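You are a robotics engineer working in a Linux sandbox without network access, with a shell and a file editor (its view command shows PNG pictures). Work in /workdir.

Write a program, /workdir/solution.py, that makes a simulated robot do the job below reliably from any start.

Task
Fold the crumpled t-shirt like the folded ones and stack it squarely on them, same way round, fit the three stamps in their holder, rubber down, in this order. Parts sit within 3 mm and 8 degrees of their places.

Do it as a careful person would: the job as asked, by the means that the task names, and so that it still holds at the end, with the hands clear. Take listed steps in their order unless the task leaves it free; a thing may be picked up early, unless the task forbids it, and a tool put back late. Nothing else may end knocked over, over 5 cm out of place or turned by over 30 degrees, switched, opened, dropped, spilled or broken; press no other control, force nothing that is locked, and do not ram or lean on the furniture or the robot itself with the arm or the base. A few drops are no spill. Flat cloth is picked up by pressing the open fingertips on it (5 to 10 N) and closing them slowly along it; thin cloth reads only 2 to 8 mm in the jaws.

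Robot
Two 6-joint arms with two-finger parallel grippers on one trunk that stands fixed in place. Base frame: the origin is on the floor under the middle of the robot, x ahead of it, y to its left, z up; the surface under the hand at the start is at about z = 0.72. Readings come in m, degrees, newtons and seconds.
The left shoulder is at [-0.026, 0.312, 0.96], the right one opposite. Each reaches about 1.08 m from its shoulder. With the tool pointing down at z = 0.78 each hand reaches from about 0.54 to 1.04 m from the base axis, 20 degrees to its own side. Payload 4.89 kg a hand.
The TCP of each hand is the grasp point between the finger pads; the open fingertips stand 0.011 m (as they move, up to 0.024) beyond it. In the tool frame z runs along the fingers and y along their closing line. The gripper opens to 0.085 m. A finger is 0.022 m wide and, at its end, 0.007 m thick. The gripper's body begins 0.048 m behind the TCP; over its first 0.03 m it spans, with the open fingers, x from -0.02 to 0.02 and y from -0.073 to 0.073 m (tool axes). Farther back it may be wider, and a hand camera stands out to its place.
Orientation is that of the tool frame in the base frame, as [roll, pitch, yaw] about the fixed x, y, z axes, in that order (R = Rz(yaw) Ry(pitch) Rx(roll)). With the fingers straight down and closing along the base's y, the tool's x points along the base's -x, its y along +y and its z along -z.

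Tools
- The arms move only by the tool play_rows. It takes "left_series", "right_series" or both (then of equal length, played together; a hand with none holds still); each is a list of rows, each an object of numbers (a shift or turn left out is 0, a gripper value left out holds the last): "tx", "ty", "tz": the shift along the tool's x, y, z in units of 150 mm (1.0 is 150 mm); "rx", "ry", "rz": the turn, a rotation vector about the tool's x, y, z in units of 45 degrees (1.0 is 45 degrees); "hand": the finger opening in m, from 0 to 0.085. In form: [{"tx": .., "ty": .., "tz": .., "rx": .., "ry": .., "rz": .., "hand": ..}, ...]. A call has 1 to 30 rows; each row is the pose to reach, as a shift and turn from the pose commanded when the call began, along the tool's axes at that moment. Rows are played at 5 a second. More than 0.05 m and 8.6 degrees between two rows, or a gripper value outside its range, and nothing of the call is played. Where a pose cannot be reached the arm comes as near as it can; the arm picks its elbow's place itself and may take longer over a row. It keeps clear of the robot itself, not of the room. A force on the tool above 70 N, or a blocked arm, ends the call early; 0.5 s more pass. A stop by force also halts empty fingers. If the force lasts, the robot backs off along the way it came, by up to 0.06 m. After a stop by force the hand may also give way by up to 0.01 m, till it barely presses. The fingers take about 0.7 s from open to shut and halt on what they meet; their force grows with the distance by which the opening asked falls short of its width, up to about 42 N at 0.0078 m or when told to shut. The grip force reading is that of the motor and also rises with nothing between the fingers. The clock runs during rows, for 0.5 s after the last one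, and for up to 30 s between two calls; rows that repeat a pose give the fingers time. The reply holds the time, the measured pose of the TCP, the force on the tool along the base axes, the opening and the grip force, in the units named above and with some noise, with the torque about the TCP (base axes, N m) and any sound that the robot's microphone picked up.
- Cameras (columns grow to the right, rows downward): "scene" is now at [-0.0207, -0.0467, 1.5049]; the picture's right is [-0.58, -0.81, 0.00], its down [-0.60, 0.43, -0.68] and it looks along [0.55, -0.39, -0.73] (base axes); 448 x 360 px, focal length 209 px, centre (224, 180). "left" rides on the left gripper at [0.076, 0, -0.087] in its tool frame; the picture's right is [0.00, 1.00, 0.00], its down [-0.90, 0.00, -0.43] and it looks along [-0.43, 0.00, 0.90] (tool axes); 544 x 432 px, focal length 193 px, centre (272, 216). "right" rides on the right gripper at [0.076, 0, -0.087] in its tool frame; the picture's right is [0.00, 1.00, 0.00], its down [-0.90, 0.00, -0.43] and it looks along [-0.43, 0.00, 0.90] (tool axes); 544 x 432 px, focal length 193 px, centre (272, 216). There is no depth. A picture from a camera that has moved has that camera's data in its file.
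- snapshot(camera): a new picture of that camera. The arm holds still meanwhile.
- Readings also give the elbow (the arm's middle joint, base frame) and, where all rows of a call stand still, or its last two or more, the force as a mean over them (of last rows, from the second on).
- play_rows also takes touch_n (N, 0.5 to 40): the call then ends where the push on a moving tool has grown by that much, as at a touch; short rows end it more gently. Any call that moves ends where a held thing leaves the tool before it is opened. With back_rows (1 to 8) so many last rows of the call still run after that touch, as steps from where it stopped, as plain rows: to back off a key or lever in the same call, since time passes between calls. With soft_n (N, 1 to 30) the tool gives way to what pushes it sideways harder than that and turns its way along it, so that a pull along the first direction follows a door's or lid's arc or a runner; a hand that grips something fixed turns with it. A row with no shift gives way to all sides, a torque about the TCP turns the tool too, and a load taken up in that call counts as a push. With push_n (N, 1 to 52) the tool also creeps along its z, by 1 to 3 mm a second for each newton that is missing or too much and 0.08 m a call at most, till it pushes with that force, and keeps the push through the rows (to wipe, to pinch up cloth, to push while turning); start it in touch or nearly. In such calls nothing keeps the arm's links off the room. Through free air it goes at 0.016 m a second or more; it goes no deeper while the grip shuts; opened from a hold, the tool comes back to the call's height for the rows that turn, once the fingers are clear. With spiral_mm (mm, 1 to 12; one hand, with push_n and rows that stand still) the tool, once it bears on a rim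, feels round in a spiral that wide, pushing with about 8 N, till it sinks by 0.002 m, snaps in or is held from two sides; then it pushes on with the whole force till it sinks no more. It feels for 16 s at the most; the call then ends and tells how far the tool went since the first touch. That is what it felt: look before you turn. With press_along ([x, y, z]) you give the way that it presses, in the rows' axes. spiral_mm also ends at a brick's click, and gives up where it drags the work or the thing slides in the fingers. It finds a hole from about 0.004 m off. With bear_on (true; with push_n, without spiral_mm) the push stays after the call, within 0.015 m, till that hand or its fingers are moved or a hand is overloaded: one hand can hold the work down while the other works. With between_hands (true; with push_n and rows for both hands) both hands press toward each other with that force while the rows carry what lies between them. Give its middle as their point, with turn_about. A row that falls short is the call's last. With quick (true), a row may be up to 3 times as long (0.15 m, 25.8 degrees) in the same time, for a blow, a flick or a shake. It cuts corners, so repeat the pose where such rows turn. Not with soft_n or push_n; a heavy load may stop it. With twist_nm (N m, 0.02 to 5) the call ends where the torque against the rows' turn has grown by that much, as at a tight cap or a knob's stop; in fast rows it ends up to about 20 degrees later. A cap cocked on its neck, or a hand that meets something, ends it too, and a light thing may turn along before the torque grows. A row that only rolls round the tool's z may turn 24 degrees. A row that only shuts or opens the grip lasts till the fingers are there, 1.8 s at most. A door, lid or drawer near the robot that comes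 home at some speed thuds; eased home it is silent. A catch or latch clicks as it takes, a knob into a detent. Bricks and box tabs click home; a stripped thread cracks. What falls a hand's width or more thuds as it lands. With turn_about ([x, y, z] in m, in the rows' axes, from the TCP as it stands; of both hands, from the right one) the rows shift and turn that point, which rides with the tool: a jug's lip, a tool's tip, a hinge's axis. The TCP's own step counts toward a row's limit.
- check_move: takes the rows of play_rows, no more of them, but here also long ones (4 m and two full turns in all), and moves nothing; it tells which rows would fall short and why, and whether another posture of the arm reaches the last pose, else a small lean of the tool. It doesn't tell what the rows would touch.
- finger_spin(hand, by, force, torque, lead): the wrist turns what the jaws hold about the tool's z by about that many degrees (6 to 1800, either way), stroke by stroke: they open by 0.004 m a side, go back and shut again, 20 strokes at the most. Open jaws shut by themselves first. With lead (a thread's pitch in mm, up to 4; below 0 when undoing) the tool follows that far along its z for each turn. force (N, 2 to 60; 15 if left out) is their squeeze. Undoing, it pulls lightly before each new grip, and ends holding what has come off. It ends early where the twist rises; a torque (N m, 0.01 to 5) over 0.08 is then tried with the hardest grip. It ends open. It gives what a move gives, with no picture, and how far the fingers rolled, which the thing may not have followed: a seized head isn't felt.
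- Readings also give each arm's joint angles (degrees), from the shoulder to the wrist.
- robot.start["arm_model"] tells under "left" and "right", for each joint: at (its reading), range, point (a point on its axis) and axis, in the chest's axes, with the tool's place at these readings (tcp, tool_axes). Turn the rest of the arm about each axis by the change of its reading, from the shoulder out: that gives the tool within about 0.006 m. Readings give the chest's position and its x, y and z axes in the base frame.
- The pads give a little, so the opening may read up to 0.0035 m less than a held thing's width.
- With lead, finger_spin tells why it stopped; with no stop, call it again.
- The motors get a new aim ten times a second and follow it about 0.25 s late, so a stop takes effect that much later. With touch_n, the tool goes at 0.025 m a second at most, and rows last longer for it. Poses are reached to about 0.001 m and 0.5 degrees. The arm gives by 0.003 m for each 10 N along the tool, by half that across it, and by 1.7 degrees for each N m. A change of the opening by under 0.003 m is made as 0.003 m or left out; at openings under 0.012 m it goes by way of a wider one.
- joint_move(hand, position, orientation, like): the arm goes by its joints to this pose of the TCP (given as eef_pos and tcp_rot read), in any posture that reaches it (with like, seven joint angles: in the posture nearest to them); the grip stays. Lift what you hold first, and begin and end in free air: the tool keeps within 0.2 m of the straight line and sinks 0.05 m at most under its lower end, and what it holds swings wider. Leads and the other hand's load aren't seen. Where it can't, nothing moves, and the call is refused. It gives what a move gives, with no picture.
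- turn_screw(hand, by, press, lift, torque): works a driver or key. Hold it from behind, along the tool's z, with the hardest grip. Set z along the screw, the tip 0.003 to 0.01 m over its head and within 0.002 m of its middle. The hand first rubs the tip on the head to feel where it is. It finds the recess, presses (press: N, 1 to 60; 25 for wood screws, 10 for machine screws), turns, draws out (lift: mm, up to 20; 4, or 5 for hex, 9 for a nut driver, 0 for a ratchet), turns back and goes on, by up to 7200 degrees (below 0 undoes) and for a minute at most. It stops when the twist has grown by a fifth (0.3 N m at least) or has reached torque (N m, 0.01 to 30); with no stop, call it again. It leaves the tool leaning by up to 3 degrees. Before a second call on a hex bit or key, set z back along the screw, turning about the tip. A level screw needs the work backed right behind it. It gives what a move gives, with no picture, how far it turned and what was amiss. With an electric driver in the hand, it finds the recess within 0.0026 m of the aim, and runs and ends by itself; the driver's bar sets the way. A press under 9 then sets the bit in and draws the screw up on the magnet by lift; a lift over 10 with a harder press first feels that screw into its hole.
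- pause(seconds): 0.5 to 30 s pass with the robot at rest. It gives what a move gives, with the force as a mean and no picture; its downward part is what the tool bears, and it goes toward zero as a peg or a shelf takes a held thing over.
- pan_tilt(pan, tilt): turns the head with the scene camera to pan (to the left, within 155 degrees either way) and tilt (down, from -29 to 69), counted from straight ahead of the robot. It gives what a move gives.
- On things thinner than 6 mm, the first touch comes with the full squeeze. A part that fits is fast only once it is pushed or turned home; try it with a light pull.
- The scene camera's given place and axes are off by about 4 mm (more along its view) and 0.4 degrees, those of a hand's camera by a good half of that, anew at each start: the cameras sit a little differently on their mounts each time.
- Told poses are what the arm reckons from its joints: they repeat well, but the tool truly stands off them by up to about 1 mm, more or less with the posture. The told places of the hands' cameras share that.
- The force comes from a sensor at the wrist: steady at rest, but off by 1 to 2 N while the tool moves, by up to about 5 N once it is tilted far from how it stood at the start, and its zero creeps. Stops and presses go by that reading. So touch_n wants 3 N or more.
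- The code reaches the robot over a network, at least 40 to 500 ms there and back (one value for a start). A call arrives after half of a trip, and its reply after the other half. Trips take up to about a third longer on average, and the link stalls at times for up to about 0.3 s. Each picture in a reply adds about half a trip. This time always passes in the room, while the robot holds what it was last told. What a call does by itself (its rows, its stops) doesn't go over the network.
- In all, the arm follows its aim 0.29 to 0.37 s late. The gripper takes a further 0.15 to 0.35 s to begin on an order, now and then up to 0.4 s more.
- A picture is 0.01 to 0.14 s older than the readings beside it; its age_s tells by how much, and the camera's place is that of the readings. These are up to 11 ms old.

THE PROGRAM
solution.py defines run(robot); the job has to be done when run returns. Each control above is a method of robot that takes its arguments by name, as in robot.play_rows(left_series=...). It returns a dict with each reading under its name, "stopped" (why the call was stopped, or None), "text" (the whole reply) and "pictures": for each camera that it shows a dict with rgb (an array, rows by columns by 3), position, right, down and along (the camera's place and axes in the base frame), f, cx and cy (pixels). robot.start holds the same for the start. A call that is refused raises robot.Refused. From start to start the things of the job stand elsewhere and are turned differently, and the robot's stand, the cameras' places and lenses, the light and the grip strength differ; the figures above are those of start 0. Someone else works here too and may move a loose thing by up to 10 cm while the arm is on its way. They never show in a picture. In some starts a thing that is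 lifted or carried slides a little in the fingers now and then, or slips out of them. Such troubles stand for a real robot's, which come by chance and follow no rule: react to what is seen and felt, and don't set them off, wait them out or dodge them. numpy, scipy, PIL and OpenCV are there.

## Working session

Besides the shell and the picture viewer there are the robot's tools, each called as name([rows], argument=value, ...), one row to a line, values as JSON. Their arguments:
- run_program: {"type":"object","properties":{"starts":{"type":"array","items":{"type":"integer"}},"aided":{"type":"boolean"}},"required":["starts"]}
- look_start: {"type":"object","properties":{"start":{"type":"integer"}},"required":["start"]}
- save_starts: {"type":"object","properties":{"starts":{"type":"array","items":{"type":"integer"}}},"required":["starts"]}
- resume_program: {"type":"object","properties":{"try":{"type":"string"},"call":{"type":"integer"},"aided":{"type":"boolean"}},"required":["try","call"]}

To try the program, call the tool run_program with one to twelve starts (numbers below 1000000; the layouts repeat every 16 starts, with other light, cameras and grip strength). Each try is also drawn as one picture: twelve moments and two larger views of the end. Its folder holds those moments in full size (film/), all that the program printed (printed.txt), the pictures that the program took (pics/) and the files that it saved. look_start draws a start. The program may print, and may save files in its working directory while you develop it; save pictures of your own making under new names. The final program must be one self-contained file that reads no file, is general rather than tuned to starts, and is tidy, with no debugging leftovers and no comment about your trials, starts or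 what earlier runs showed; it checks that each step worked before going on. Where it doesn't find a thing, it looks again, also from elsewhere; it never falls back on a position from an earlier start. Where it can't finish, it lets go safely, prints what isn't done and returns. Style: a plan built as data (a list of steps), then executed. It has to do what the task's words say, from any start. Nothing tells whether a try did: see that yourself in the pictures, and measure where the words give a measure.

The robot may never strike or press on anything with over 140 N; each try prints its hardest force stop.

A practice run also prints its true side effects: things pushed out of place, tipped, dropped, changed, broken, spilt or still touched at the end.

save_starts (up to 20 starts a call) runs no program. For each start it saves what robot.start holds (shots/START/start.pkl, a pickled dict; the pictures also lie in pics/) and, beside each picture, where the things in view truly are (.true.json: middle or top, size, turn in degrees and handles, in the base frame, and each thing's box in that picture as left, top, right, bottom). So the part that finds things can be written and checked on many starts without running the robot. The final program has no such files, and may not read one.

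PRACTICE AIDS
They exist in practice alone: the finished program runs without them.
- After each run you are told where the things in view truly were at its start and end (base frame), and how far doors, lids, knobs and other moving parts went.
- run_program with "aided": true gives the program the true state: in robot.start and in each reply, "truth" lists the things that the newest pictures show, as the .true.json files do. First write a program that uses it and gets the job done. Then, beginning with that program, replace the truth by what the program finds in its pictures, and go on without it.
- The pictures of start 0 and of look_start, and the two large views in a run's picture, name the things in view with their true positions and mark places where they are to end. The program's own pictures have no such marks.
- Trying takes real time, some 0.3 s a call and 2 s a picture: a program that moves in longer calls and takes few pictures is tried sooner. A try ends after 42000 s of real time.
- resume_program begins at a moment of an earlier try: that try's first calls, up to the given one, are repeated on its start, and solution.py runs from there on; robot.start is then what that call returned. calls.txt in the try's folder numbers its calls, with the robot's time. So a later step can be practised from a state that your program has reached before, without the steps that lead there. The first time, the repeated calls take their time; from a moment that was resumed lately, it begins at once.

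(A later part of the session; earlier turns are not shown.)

View /workdir/tmp/a.png

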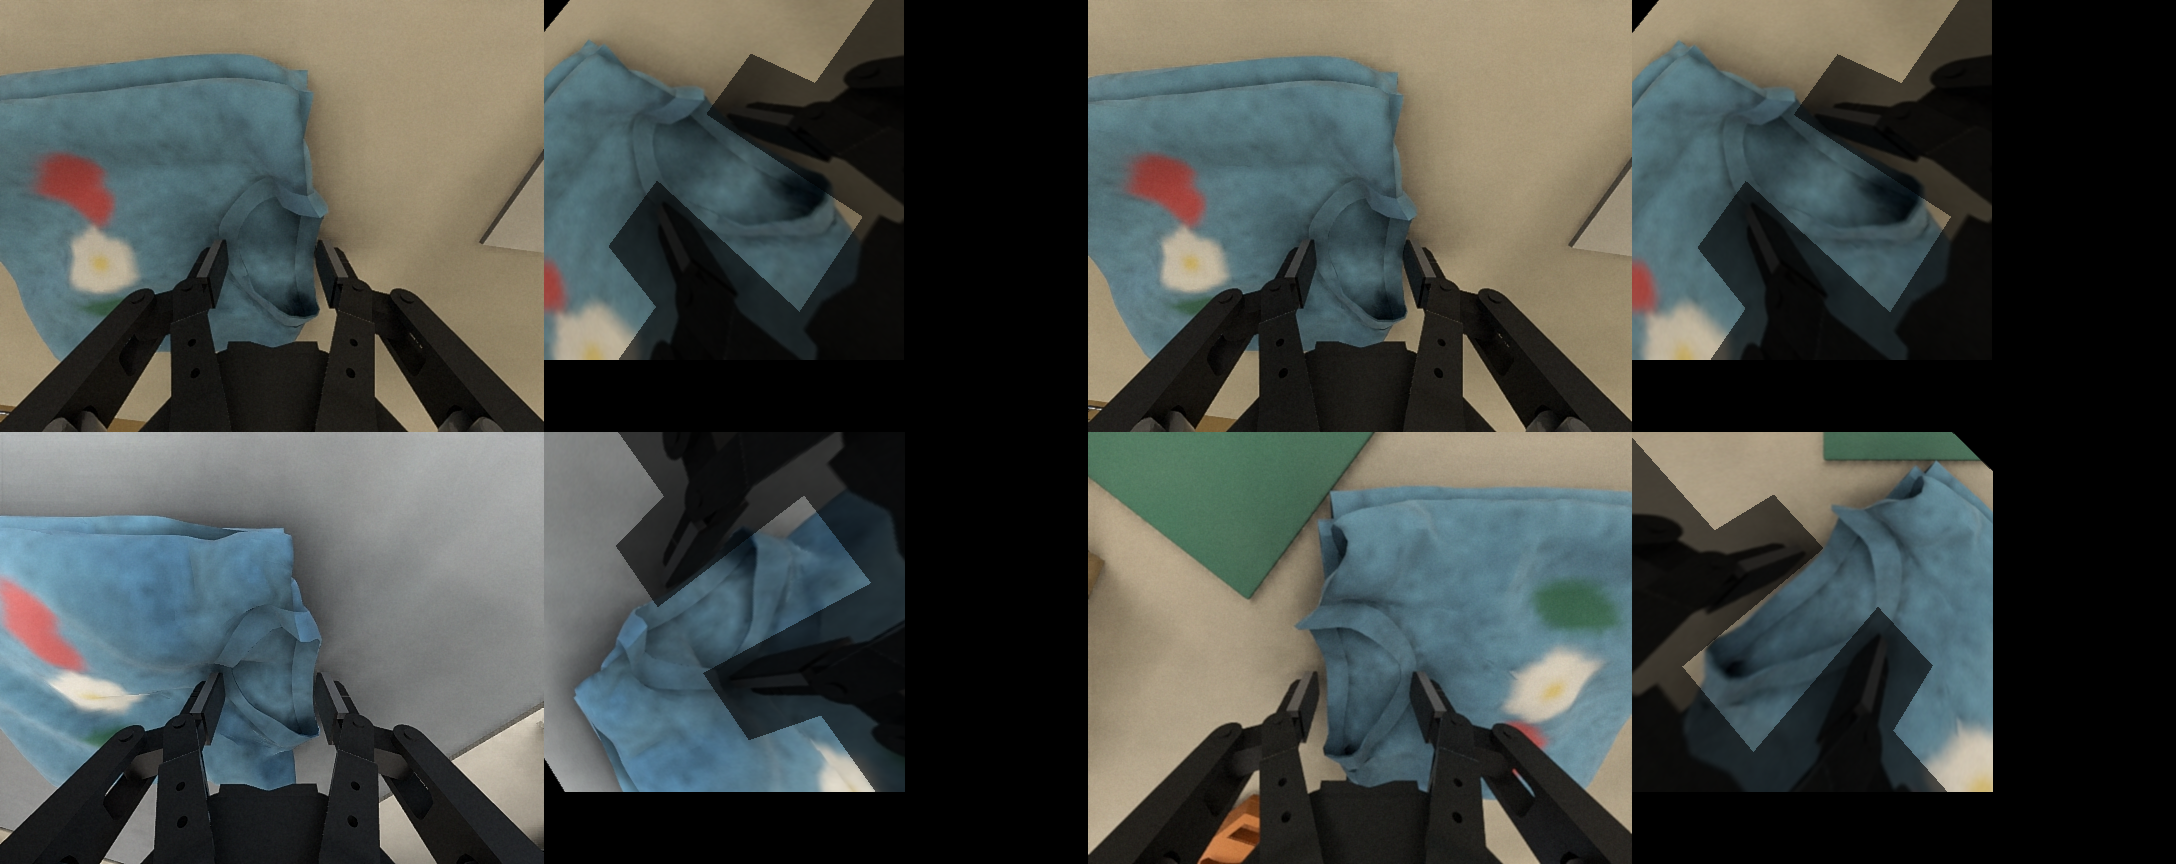

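```bash
cd /workdir && wc -l src/*.py && cat src/a_base.py src/b_see.py
```

```text
  319 src/a_base.py
  137 src/b_see.py
   95 src/c_parts.py
  173 src/c_shirt.py
   99 src/d_room.py
  197 src/e_ways.py
  131 src/f_worker.py
   95 src/g_find.py
  270 src/h_spread.py
  200 src/i_fold.py
  127 src/j_stamps.py
   42 src/k_plan.py
 1885 total
import contextlib
import itertools
from collections import Counter, namedtuple

import cv2
import numpy as np
from scipy import ndimage
from scipy.spatial import cKDTree
from scipy.spatial.transform import Rotation

HANDS = ("left", "right")
TABLE_Z = 0.72
OPEN, EMPTY_GAP = 0.085, 0.0006


class Setback(Exception):
    """An action did not work out; the scene has to be looked at anew."""


class Spoilt(Setback):
    """What earlier steps had achieved is lost."""


# ---------------------------------------------------------------- geometry

def vec(*numbers):
    return np.array(numbers, float)


def norm(v):
    return np.linalg.norm(v, axis=-1)


def unit(v):
    v = np.asarray(v, float)
    return v / np.maximum(norm(v), 1e-9)[..., None]


def dot(a, b):
    return np.einsum("...i,...i", a, b)[..., None]


def heading(degrees):
    angle = np.radians(degrees)
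    return np.stack([np.cos(angle), np.sin(angle)], -1)


def level(degrees):
    return np.concatenate([heading(degrees), np.zeros(np.shape(degrees) + (1,))], -1)


def bearing(v):
    v = np.asarray(v)
    return np.degrees(np.arctan2(v[..., 1], v[..., 0]))


def wrap(degrees, period=360.0):
    return (degrees + period / 2) % period - period / 2


def turned(points, degrees):
    points = np.asarray(points, float)
    c, s = np.cos(np.radians(degrees)), np.sin(np.radians(degrees))
    x, y = points[..., 0], points[..., 1]
    return np.stack([c * x - s * y, s * x + c * y], -1)


def placed(points, place):
    """Points of a flat thing's own frame in the base frame; place is (x, y, degrees)."""
    place = np.asarray(place, float)
    return turned(points, place[..., 2]) + place[..., :2]


def unplaced(points, place):
    return turned(np.asarray(points) - place[:2], -place[2])


def mirrored(side):
    """The outline that has this side and its mirror image."""
    return np.vstack([side, np.multiply(side[::-1], (1, -1))])


def other(hand):
    return HANDS[hand == "left"]


# ---------------------------------------------------------------- the arms' build
# A pose is (x, y, z, yaw, lean x, lean y). At yaw 0 the fingers close along the base's y;
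# the lean, in degrees, is the way in which they point off the vertical.

SIDE = {"left": 1.0, "right": -1.0}
ARM_FOOT = {hand: vec(0.06, 0.42 * SIDE[hand]) for hand in HANDS}
SHOULDER_Z, UPPER_ARM, FOREARM = 0.96, 0.425, 0.392
WRIST_ASIDE, WRIST_AHEAD, TOOL_LENGTH = 0.134, 0.1, 0.242
STRETCH_LIMIT = 0.80
STRETCH_LEAST = 0.165
ROLL_LIMIT = 163.0
LINK_RADII = vec(0.02, 0.02, 0.037, 0.041, 0.045, 0.045, 0.09, 0.05, 0.097)
TRUNK = np.array([[(0.14, -0.55, 0.785), (0.14, 0.55, 0.785)], [(-0.086, 0, 0.8), (-0.086, 0, 1.5)]])
TRUNK_RADII = vec(0.035, 0.07)


def pose(xy, z, yaw=0.0, lean=(0.0, 0.0)):
    xy, lean = np.asarray(xy, float), np.asarray(lean, float)
    return np.stack(np.broadcast_arrays(xy[..., 0], xy[..., 1], z, yaw, lean[..., 0], lean[..., 1]), -1)


def raised(p, by):
    return p + vec(0, 0, by, 0, 0, 0)


def tool_axes(p):
    tilt = Rotation.from_rotvec([p[5], -p[4], 0], degrees=True)
    return (tilt * Rotation.from_euler("z", p[3], degrees=True)).as_matrix() @ np.diag([-1.0, 1.0, -1.0])


def pointing(p):
    tilt = np.radians(norm(p[..., 4:]))[..., None]
    return np.concatenate([unit(p[..., 4:]) * np.sin(tilt), -np.cos(tilt)], -1)


def fingertip(gap):
    """How far the fingertips stand beyond the TCP at this opening."""
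    return 0.011 + 0.94 * (np.sqrt(0.05715 ** 2 - (gap / 2 - 0.005) ** 2) - 0.0431)


Posture = namedtuple("Posture", "stretch swing joints")


def posture(hand, p):
    """How far the arm is stretched and swung at poses p, and its joints from the TCP to the elbow."""
    along = pointing(p)
    wrist = p[..., :3] - TOOL_LENGTH * along
    out = wrist[..., :2] - ARM_FOOT[hand]
    swing = bearing(out) + SIDE[hand] * np.degrees(np.arcsin(WRIST_ASIDE / np.maximum(norm(out), WRIST_ASIDE)))
    aside = level(swing - 90 * SIDE[hand])
    knuckle = wrist - WRIST_AHEAD * SIDE[hand] * unit(np.cross(aside, along))
    forearm_end = knuckle - WRIST_ASIDE * aside
    shoulder = np.append(ARM_FOOT[hand], SHOULDER_Z)
    stretch = norm(forearm_end - shoulder)
    line = unit(forearm_end - shoulder)
    ahead = np.minimum((stretch ** 2 + UPPER_ARM ** 2 - FOREARM ** 2) / (2 * stretch), UPPER_ARM)[..., None]
    elbow = shoulder + ahead * line + np.sqrt(UPPER_ARM ** 2 - ahead ** 2) * SIDE[hand] * np.cross(aside, line)
    return Posture(stretch, swing, np.stack([p[..., :3], wrist, knuckle, forearm_end, elbow], -2))


def within_reach(hand, p):
    """The poses p, leaning outwards or inwards as far as it takes to reach them."""
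    p = np.array(p, float)
    outwards, most = unit(p[..., :2] - ARM_FOOT[hand]), np.interp(p[..., 2], (0.77, 0.8, 1.05), (35, 55, 80))
    for _ in range(24):
        stretch, lean = posture(hand, p).stretch, np.sum(p[..., 4:] * outwards, -1)
        far, near = (stretch > STRETCH_LIMIT - 0.01) & (lean < most), (stretch < STRETCH_LEAST + 0.015) & (lean > -25)
        if not np.any(far | near):
            break
        p[..., 4:] += outwards * (5.0 * far - 5.0 * near)[..., None]
    return p


def reach_to(points):
    """The distance of points from the foot of the nearer arm."""
    return np.min([norm(points - foot) for foot in ARM_FOOT.values()], 0)


def roll(hand, p):
    """The last joint's turn from the middle of its range."""
    return p[..., 3] - posture(hand, p).swing


def arm_links(hand, p):
    """The ends of capsules that cover the arm, from the jaws and the camera to the shoulder."""
    _, swing, joints = posture(hand, p)
    tcp, wrist, knuckle, forearm_end, elbow = np.moveaxis(joints, -2, 0)
    along, aside, back = pointing(p), level(swing - 90 * SIDE[hand]), level(p[..., 3] + 180)
    back = unit(back - along * dot(back, along))
    jaws, lens, across = tcp - 0.03 * along, tcp - 0.1 * along, 0.05 * np.cross(along, back)
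    shoulder = np.broadcast_to(np.append(ARM_FOOT[hand], SHOULDER_Z), tcp.shape)
    ends = [(jaws - across, jaws + across), (lens, lens + 0.075 * back), (tcp - 0.09 * along, wrist - 0.04 * along),
            (wrist, knuckle), (knuckle, forearm_end), (forearm_end, elbow), (elbow, elbow + 0.16 * aside),
            (elbow + 0.144 * aside, shoulder + 0.144 * aside), (shoulder + 0.135 * aside, shoulder)]
    return np.stack([np.stack(pair, -2) for pair in ends], -3)


def capsules_apart(first, first_radii, second, second_radii):
    """The least gap between two sets of capsules."""
    (a, a_end), (b, b_end) = np.moveaxis(first[..., None, :, :], -2, 0), np.moveaxis(second[..., None, :, :, :], -2, 0)
    u, v, w = a_end - a, b_end - b, a - b
    uu, vv, uv, uw, vw = dot(u, u), dot(v, v), dot(u, v), dot(u, w), dot(v, w)
    s = np.clip((uv * vw - vv * uw) / (uu * vv - uv ** 2 + 1e-12), 0, 1)
    t = np.clip((uv * s + vw) / vv, 0, 1)
    s = np.clip((uv * t - uw) / uu, 0, 1)
    return (norm(w + s * u - t * v) - first_radii[:, None] - second_radii).min((-1, -2))


def arms_apart(left, right):
    return capsules_apart(arm_links("left", left), LINK_RADII, arm_links("right", right), LINK_RADII) - 0.018


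def clear_of_itself(links):
    """The gap of an arm to the trunk, and of its hand to its own upper arm."""
    trunk = capsules_apart(links[..., :7, :, :], LINK_RADII[:7], TRUNK, TRUNK_RADII)
    own = capsules_apart(links[..., :3, :, :], LINK_RADII[:3], links[..., 7:, :, :], LINK_RADII[7:])
    return np.minimum(trunk, own) - 0.008


# ---------------------------------------------------------------- moving

ROW_TIME = 0.2
FAST, BRISK, GENTLE = 0.55, 0.35, 0.2

Leg = namedtuple("Leg", "poses speed gaps", defaults=(FAST, {}))


def grip_leg(hands, gap):
    return Leg({}, gaps={hand: gap for hand in hands})


class Arms:
    """Plays legs of motion, given as poses in the base frame, and keeps the newest readings."""

    def __init__(self, robot):
        self.robot = robot
        self.readings = robot.start

    def call(self, control, **arguments):
        try:
            reply = getattr(self.robot, control)(**arguments)
        except self.robot.Refused as refusal:
            raise Setback(f"{control} was refused: {refusal}") from refusal
        if "left_eef_pos" in reply:
            self.readings = reply
        return reply

    def snapshot(self, camera):
        return self.call("snapshot", camera=camera)["pictures"][camera]

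    def gap(self, hand):
        return self.readings[hand + "_finger_gap"]

    def holds(self, hand):
        return self.gap(hand) > EMPTY_GAP and self.readings[hand + "_grasp_force"] > 1.5

    def force(self, hand):
        return vec(*self.readings[hand + "_contact_force"])

    def pose(self, hand):
        position = self.readings[hand + "_eef_pos"]
        axes = Rotation.from_euler("xyz", self.readings[hand + "_tcp_rot"], degrees=True).as_matrix()
        lean = unit(axes[:2, 2]) * np.degrees(np.arctan2(norm(axes[:2, 2]), -axes[2, 2]))
        upright = Rotation.from_rotvec([-lean[1], lean[0], 0], degrees=True).as_matrix() @ axes
        p = pose(position[:2], position[2], bearing(-upright[:2, 0]), lean)
        p[3] += wrap(roll(hand, p)) - roll(hand, p)
        return p

    def aim(self, hand):
        """The pose that the hand is told to hold: where it is, plus what the arm gives under a push."""
        push = self.force(hand)[2]
        return raised(self.pose(hand), -0.0003 * push if push > 3 else 0.0)

    def rows(self, legs, quick):
        """The legs as rows for each hand; motion eases in and out wherever the hands rest."""
        hands = [hand for hand in HANDS if any(hand in leg.poses or hand in leg.gaps for leg in legs)]
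        first = np.array([self.aim(hand) for hand in hands])
        here, stations = first, []
        for moving, group in itertools.groupby(legs, lambda leg: bool(leg.poses)):
            group = list(group)
            if not moving:
                stations += [(here, leg.gaps) for leg in group]
                continue
            knots, times = [here], [0.0]
            for leg in group:
                here = np.array([leg.poses.get(hand, p) for hand, p in zip(hands, here)])
                change = here - knots[-1]
                turn = (abs(change[:, 3]) + norm(change[:, 4:])).max() / (110.0 if quick else 40.0)
                times.append(times[-1] + max(norm(change[:, :3]).max() / leg.speed, turn, 1e-3))
                knots.append(here)
            paces = np.ones(int(np.ceil(times[-1] / ROW_TIME + 1.1)))
            paces[0], paces[-1] = 0.55, 0.35
            for time in np.cumsum(paces) / paces.sum() * times[-1]:
                i = min(np.searchsorted(times, time), len(group)) - 1
                share = (time - times[i]) / (times[i + 1] - times[i])
                gaps = {hand: gap for leg in group[:i + 1] for hand, gap in leg.gaps.items()}
                stations.append((knots[i] + share * (knots[i + 1] - knots[i]), gaps))
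        series = {}
        for k, hand in enumerate(hands):
            axes = tool_axes(first[k])
            series[hand + "_series"] = []
            for poses, gaps in stations:
                shift = axes.T @ (poses[k, :3] - first[k, :3]) / 0.15
                turn = Rotation.from_matrix(axes.T @ tool_axes(poses[k])).as_rotvec(degrees=True) / 45
                row = dict(zip(("tx", "ty", "tz", "rx", "ry", "rz"), np.round([*shift, *turn], 6).tolist()))
                if hand in gaps:
                    row["hand"] = float(gaps[hand])
                series[hand + "_series"].append(row)
        return series

    def play(self, *legs, **options):
        """Plays the legs in one call where they fit into one, and returns the last reply."""
        series = self.rows(legs, quick=not options)
        count = len(next(iter(series.values())))
        if count > 30:
            if len(legs) == 1:
                halfway = {hand: (self.pose(hand) + p) / 2 for hand, p in legs[0].poses.items()}
                legs = (legs[0]._replace(poses=halfway), legs[0])
            reply = self.play(*legs[:len(legs) // 2], **options)
            return reply if cut_short(reply) else self.play(*legs[len(legs) // 2:], **options)
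        if not options and any(long_rows(rows) for rows in series.values()):
            options = {"quick": True}
        return self.call("play_rows", **series, **options)


def long_rows(rows):
    steps = np.diff([[0.0] * 6] + [list(row.values())[:6] for row in rows], axis=0)
    return norm(steps[:, :3]).max() * 0.15 > 0.049 or norm(steps[:, 3:]).max() * 45 > 8.4


def cut_short(reply):
    return bool(reply["stopped"]) or "out of reach" in reply["text"]


# ---------------------------------------------------------------- seeing

class Grid:
    """A square-celled map of the table's plane: rows run along x, columns along y."""

    def __init__(self, low, high, cell):
        self.low, self.cell = np.asarray(low, float), cell
        axes = [np.arange(a, b, cell) for a, b in zip(low, high)]
        self.points = np.stack(np.meshgrid(*axes, indexing="ij"), -1)

    def read(self, values, points, outside=0.0):
        index = np.moveaxis((np.asarray(points) - self.low) / self.cell, -1, 0)
        found = ndimage.map_coordinates(np.asarray(values, np.float32), index.reshape(2, -1), order=1, cval=outside)
        return found.reshape(index.shape[1:])

    def depth(self, mask):
        """Distance to the mask's border: positive inside, negative outside."""
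        inside, outside = (cv2.distanceTransform(m.astype(np.uint8), cv2.DIST_L2, 5) for m in (mask, ~mask))
        return (np.minimum(inside, 1e4) - np.minimum(outside, 1e4) + np.where(mask, -0.5, 0.5)) * self.cell

    def grown(self, mask, by):
        return self.depth(mask) > -by

    def opened(self, mask, by):
        return mask & self.grown(self.depth(mask) > by, by + self.cell)

    def closed(self, mask, by):
        return ~self.opened(~mask, by)

    def ring(self, mask, inner, outer):
        return abs(self.depth(mask) + (inner + outer) / 2) < (outer - inner) / 2

    def inside(self, corners):
        cells = np.round((corners - self.low) / self.cell).astype(np.int32)
        return cv2.fillPoly(np.zeros(self.points.shape[:2], np.uint8), [cells[:, ::-1].copy()], 1) > 0

    def area(self, mask):
        return mask.sum() * self.cell ** 2

    def outline(self, mask, spacing=0.004):
        contours, _ = cv2.findContours(mask.astype(np.uint8), cv2.RETR_EXTERNAL, cv2.CHAIN_APPROX_NONE)
        ring = max(contours, key=cv2.contourArea)[:, 0, ::-1] * self.cell + self.low
        points, normals = resampled(ndimage.gaussian_filter1d(ring, 1.0, axis=0, mode="wrap"), spacing)
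        return points + normals * self.cell / 2, normals


def resampled(ring, spacing):
    """Evenly spaced points round a closed line, anticlockwise, and their outward normals."""
    following = np.roll(ring, -1, axis=0)
    if np.sum(ring[:, 0] * following[:, 1] - ring[:, 1] * following[:, 0]) < 0:
        ring = ring[::-1]
    ring = np.vstack([ring, ring[:1]])
    run = np.append(0, np.cumsum(norm(np.diff(ring, axis=0))))
    at = np.linspace(0, run[-1], max(8, int(run[-1] / spacing)), endpoint=False)
    points = np.stack([np.interp(at, run, ring[:, k]) for k in (0, 1)], -1)
    return points, turned(unit(np.roll(points, -1, axis=0) - np.roll(points, 1, axis=0)), -90)


def project(picture, xy, z):
    offset = np.concatenate([xy, np.broadcast_to(z, xy.shape[:-1])[..., None]], -1) - picture["position"]
    depth = np.maximum(offset @ picture["along"], 1e-4)
    return (picture["cx"] - 0.5 + picture["f"] * (offset @ picture["right"]) / depth,
            picture["cy"] - 0.5 + picture["f"] * (offset @ picture["down"]) / depth)


class View:
    """A picture laid on one level, as if seen from straight above. A hand's gap masks its fingers."""

    def __init__(self, picture, grid, z, gap=None):
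        self.picture, self.grid, self.z = picture, grid, z
        self.u, self.v = u, v = project(picture, grid.points, z)
        rows, columns = picture["rgb"].shape[:2]
        self.seen = (u > 1) & (v > 1) & (u < columns - 2) & (v < rows - 2)
        if gap is not None:
            aside, below = abs(u - picture["cx"]) / picture["f"], (v - picture["cy"]) / picture["f"]
            finger = 4.0 * gap - 0.05
            self.seen &= ~((below > 0.05) & (aside > finger) & (aside < finger + 0.37))
            self.seen &= ~((below > 0.31) & (aside > finger)) & (below < 0.62)
        self.rgb = self.laid(cv2.GaussianBlur(np.asarray(picture["rgb"], np.float32), (0, 0), 0.6))
        red, green, blue = np.moveaxis(np.log(self.rgb + 4), -1, 0)
        self.light, self.red_blue, self.red_green, self.green_blue = green, red - blue, red - green, green - blue

    def laid(self, image):
        return cv2.remap(image, self.u.astype(np.float32), self.v.astype(np.float32), cv2.INTER_LINEAR)

    def blue(self):
        return self.seen & (self.red_blue < -0.17) & (self.green_blue < 0.07)

    def red(self):
        return self.seen & (self.red_green > 0.45) & (self.green_blue < 0.35)

    def green(self):
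        return self.seen & (self.red_green < -0.08) & (self.green_blue > 0.16)

    def yellow(self):
        return self.seen & (self.green_blue - 1.5 * self.red_green > 0.3) & (self.red_green > -0.05)

    def orange(self):
        glaring = (self.rgb[..., 0] > 250) & (self.red_green > 0.25) & (self.red_blue > 0.65)
        return self.seen & (glaring | (self.red_green > 0.3) & (self.green_blue > 0.42) & (self.red_blue > 0.88))

    def wooden(self):
        return self.seen & (self.red_blue > 0.47)

    def plain(self):
        """Wide, even stretches that are neither cloth, nor floor, nor the robot's dark base."""
        shades = cv2.GaussianBlur(np.log(np.asarray(self.picture["rgb"], np.float32) + 10), (0, 0), 1.5)
        shades = np.dstack([shades[..., 1], 1.5 * (shades[..., 0] - shades[..., 2])])
        slope = np.sqrt(np.sum(np.square(np.gradient(shades, axis=(0, 1))), (0, 3)))
        even = self.seen & (self.laid(slope) < 0.015) & ~self.blue() & ~self.wooden()
        even &= self.light > np.percentile(np.append(self.light[self.seen], 0), 90) - 0.85
        return joined(blobs(self.grid, self.grid.opened(even, 0.012), 0.03), self.grid)


def blobs(grid, mask, least_area=0.0):
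    """The mask's connected parts, the largest first."""
    labels, _ = ndimage.label(mask)
    areas = np.bincount(labels.ravel())[1:] * grid.cell ** 2
    return [labels == i + 1 for i in np.argsort(-areas) if areas[i] >= least_area]


def joined(pieces, grid):
    return sum(pieces, np.zeros(grid.points.shape[:2], bool))


def hull(mask):
    filled = np.zeros(mask.shape, np.uint8)
    if mask.any():
        cv2.fillConvexPoly(filled, cv2.convexHull(np.int32(np.argwhere(mask)[:, ::-1])), 1)
    return filled > 0


def box_round(points):
    """The place of the smallest rectangle round the points, with its x along the short side."""
    middle, size, angle = cv2.minAreaRect(np.float32(points * 1000))
    return vec(*np.divide(middle, 1000), angle + 90 * (size[0] > size[1]))
```

```bash
cd /workdir && cat src/i_fold.py
```

```text
# ---------------------------------------------------------------- steps: folding and stacking

FOLDING_ROOM = mirrored([(0.01, 0.05), (-0.1, 0.22), (-0.19, 0.195), (-0.2, 0.155), (-0.435, 0.15), (-0.485, 0.08)])
SleeveHold = namedtuple("SleeveHold", "down depth worth")
SLEEVE_HOLDS = (SleeveHold(0.0, PINCH_DEPTH, 0.03), SleeveHold(0.04, PINCH_DEPTH, 0.018), SleeveHold(0.015, 0.065, 0.015))
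CROSS_FOLD_X = -0.232
CrossHold = namedtuple("CrossHold", "offsets lean worth")
CROSS_HOLDS = (CrossHold((0.068, -0.068), 0, AMPLE), CrossHold((0.076, -0.076), 0, 0.02),
               CrossHold((0.068, -0.068), 15, 0.015), CrossHold((0.068, -0.068), -15, 0.015), CrossHold((0,), 0, -0.008))
CROSS_DEPTH, CROSS_SPAN, CROSS_ARC = 0.045, 0.055, 0.2
CARRY_DEPTH, CARRY_SPAN = 0.05, 0.06


def fold_track(start, end, rest, lean=30, arc=0.4):
    """From a pinch in an arc over to the end, the fingers leaning back onto the fold."""
    over, t = end - start[:2], np.linspace(0.25, 1, 4)
    turn = 2 * wrap(bearing(over) - bearing(start[4:]))
    heights = 0.004 + (rest - 0.004) * t + arc * norm(over) * np.sin(np.pi * t)
    return np.vstack([start, pose(start[:2] + np.outer(1 - np.cos(np.pi * t), over / 2), TABLE_Z + heights,
                                  start[3] + turn * t, np.outer(-lean * t, unit(over)))])


def side_tracks(outline, side, hold=SLEEVE_HOLDS[0]):
    """Tracks that fold in the sleeve and the hem's corner where these stand out on this side, the longer first."""
    x, y = outline[:, 0], side * outline[:, 1]
    line = np.interp(x, *np.transpose(FOLDED_SIDE[:-3:-1]))
    tracks = []
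    for beyond in sorted((np.where(zone, y - line, -1) for zone in (x > -0.25, x < -0.38)), key=np.max, reverse=True):
        if beyond.max() > 0.019:
            edge_x = x[beyond > beyond.max() - 0.02].mean()
            down, depth, _ = hold if edge_x > -0.25 else SLEEVE_HOLDS[0]
            i = np.argmax(beyond - 10 * abs(x - edge_x + down) - (beyond < beyond.max() - 0.035))
            start = pinch_pose(outline[i], vec(0, -side), min(depth, 0.005 + beyond[i] / 2))
            end_y = min(2 * line[i] - side * start[1] + 0.004, side * start[1] - 0.03)
            tracks.append(fold_track(start, vec(min(x[i], -0.1), side * end_y), 0.018))
    return tracks


def collar_edge(outline, y):
    """The point of an outline's collar end that lies so far from its middle line."""
    return outline[np.argmin(abs(outline[:, 1] - y) + (outline[:, 0] < -0.1))]


def cross_tracks(outline, hold):
    """Tracks that fold the collar end over the hem end."""
    tracks = []
    for y in hold.offsets:
        start = pinch_pose(collar_edge(outline, y), vec(-1, 0), CROSS_DEPTH)
        tracks.append(fold_track(start, vec(2 * CROSS_FOLD_X - start[0] + 0.004, 1.04 * start[1]), 0.023, 15, CROSS_ARC))
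        tracks[-1][1:, 5] += hold.lean * vec(0.5, 1, 1, 1) - 6 * np.sign(y)
    return tracks


def carry_tracks(outline, z, places, pile):
    """Tracks that lift the folded shirt by its collar and lay it on the pile, for each of its places."""
    start = pinch_pose(collar_edge(outline, 0), vec(-1, 0), CARRY_DEPTH, z)
    lift = [start, pose(start[:2] - (0.12, 0), PILE_Z + 0.23, start[3], (-15, 0))]
    lay = lay_track(vec(-0.035, 0), start[3], vec(1, 0), 0.17, 20, 0.02, 0.01, PILE_Z)
    lay[:3, 4] = -15
    return chained(tracks_at([lift], places), tracks_at([lay], pile))


def folding_margins(room, places, outline):
    """The margins for all folds at each place; one hand will do for the sides, but two are better."""
    def margins(*tracks, most=AMPLE):
        return np.minimum(margins_of(room, tracks_at(tracks, places)), most)

    found = [np.max([margins(*cross_tracks(STRIP[0], hold), most=hold.worth) for hold in CROSS_HOLDS], 0)]
    for side in (1, -1):
        if tracks := side_tracks(outline, side):
            first = np.max([margins(side_tracks(outline, side, hold)[0], most=hold.worth) for hold in SLEEVE_HOLDS], 0)
            found.append(np.maximum(margins(*tracks), np.min([first, *map(margins, tracks[1:])], 0)))
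    return np.min(found, 0)


def places_to_fold(room, pile):
    """The best places for the flat shirt, and their margins."""
    places, clear = room.places(FOLDING_ROOM, 2500)
    fitness = soft_least(clear + 0.012, margins_of(room, tracks_at(flat_tracks(HEM_HOLD, True), places)))
    good = varied(places, fitness, 450)
    places, fitness = places[good], fitness[good]
    folded = np.column_stack([placed(vec(2 * CROSS_FOLD_X, 0), places), places[:, 2] + 180])
    carrying = margins_of(room, carry_tracks(PACKET[0], TABLE_Z, folded, pile))
    fitness = soft_least(fitness, folding_margins(room, places, FLAT[0]) - 0.005, carrying)
    good = fitting(fitness + 0.005)
    good = good[varied(places[good], fitness[good], 100)]
    return places[good], fitness[good]


def shirt_as(work, *shapes):
    """The shirt's place, and its outline in its own frame; it has to have one of these shapes."""
    cloth = find_shirt(work)
    fits = [cloth.find(shape, work.shirt_angle + np.arange(-20, 21, 5)) for shape in shapes] if cloth else []
    fit = max(fits, key=lambda fit: fit.share, default=None)
    if not fit or fit.share < 0.6:
        raise Spoilt("the shirt has lost its shape")
    work.shirt_angle = fit.place[2]
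    return fit.place, unplaced(cloth.outline, fit.place)


def first_with_room(work, place, choices):
    """The way along the first of these sets of tracks for which the arms have room, or else the roomiest."""
    ways = []
    for tracks in choices:
        ways.append(best_way(work.room, tracks_at(tracks, place)))
        if ways[-1].margin > 0.005 * work.setbacks:
            break
    return max(ways, key=lambda way: way.margin)


def fold_over(work, way, span=0.04, sweep=0.0):
    if way.margin < BARELY + ENOUGH:
        raise Spoilt("the shirt lies out of reach")
    work.pinch(way, span)
    work.move(*legs_of(way.poses, GENTLE))
    work.release(sweep=sweep)


def fold_side(work, side):
    """Folds one side in, and again whatever of it still stands out."""
    for folds_left in range(4, -1, -1):
        place, outline = shirt_as(work, *STAGES[side])
        choices = [side_tracks(outline, side, hold) for hold in SLEEVE_HOLDS]
        if not choices[0]:
            return
        if folds_left:
            fold_over(work, first_with_room(work, place, (tracks[:count] for tracks in choices for count in (2, 1))))
    raise Spoilt("a side of the shirt still stands out")


def fold_across(work):
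    """Folds the collar end over the hem end, which brings the collar and the print on top."""
    if is_packet(find_shirt(work)):
        return
    place, outline = shirt_as(work, STRIP)
    *two_handed, one_handed = (cross_tracks(outline, hold) for hold in CROSS_HOLDS)
    way = first_with_room(work, place, two_handed)
    if way.margin < BARELY + 0.005 * work.setbacks:
        way = first_with_room(work, place, [one_handed])
    fold_over(work, way, CROSS_SPAN, 0.05)
    work.shirt_near = placed(vec(1.5 * CROSS_FOLD_X, 0), place)
    if not is_packet(find_shirt(work)):
        raise Spoilt("the folded shirt is not neat")


def is_packet(cloth):
    fit = cloth and cloth.packet()
    return bool(fit) and fit.share > 0.8 and 0.03 < cloth.area < 0.047


def stack_seen(work):
    return Cloth(work.look(placed(PACKET_MIDDLE, work.pile), 0.33, PILE_Z + 0.015, 0.3, 0.0015))


def carry_to_pile(work, cloth, z):
    """Lifts the folded shirt by its collar, lays it on the pile and tugs it to and fro till it lies straight."""
    place = cloth.packet().place
    way = best_way(work.room, carry_tracks(unplaced(cloth.outline, place), z, place, work.pile))
    if way.margin < BARELY:
        raise Spoilt("the folded shirt lies out of reach")
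    (hand, poses), = way.poses.items()
    slack = [poses[-1] + pose(turned(vec(-0.035, y), work.pile[2]), -0.004) for y in (0.008, -0.008, 0)]
    work.cloth = cloth
    work.pinch(way, CARRY_SPAN)
    work.carry(*legs_of(way.poses, GENTLE, 0, 1), *legs_of(way.poses, 0.3, 1, 2))
    work.carry(*legs_of(way.poses, 0.15, 2), *(Leg({hand: p}, 0.15) for back in slack for p in (back, poses[-1])))
    work.release(sweep=0.035)


def pat_down(work, spots):
    """Pats the shirt on the pile flat at these spots of the pile's own frame."""
    gap = 0.03
    tips = pose(spots, PILE_Z + 0.012 + fingertip(gap) - fingertip(0))
    (hand, poses), = best_way(work.room, tracks_at([tips], work.pile), may_lean=False).poses.items()
    work.travel({hand: raised(poses[0], 0.08)}, {hand: gap})
    for gap in (gap, 0.08):
        for p in poses[::BETWEEN]:
            p = raised(p, fingertip(gap) - fingertip(0.03))
            work.move(Leg({hand: raised(p, 0.06)}, GENTLE, {hand: gap}), Leg({hand: raised(p, 0.02)}, 0.12),
                      Leg({hand: p}, 0.05), Leg({hand: raised(p, 0.06)}, GENTLE))


def stack_shirt(work):
    """Lays the folded shirt on the pile, and lays it anew if it is not square with it."""
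    cloth, z = find_shirt(work), TABLE_Z
    if not is_packet(cloth):
        raise Spoilt("the shirt has come unfolded")
    work.pile = find_pile(work, placed(PACKET_MIDDLE, work.pile))
    for _ in range(3):
        carry_to_pile(work, cloth, z)
        cloth, z = stack_seen(work), PILE_Z
        if not is_packet(cloth):
            raise Spoilt("the shirt has come unfolded")
        place = cloth.packet().place
        corners = vec(0, -PACKET_LENGTH)[:, None] * (1, 0)
        if norm(placed(corners, place) - placed(corners, work.pile)).max() < 0.02:
            return
    raise Spoilt("the shirt does not lie squarely on the pile")
```

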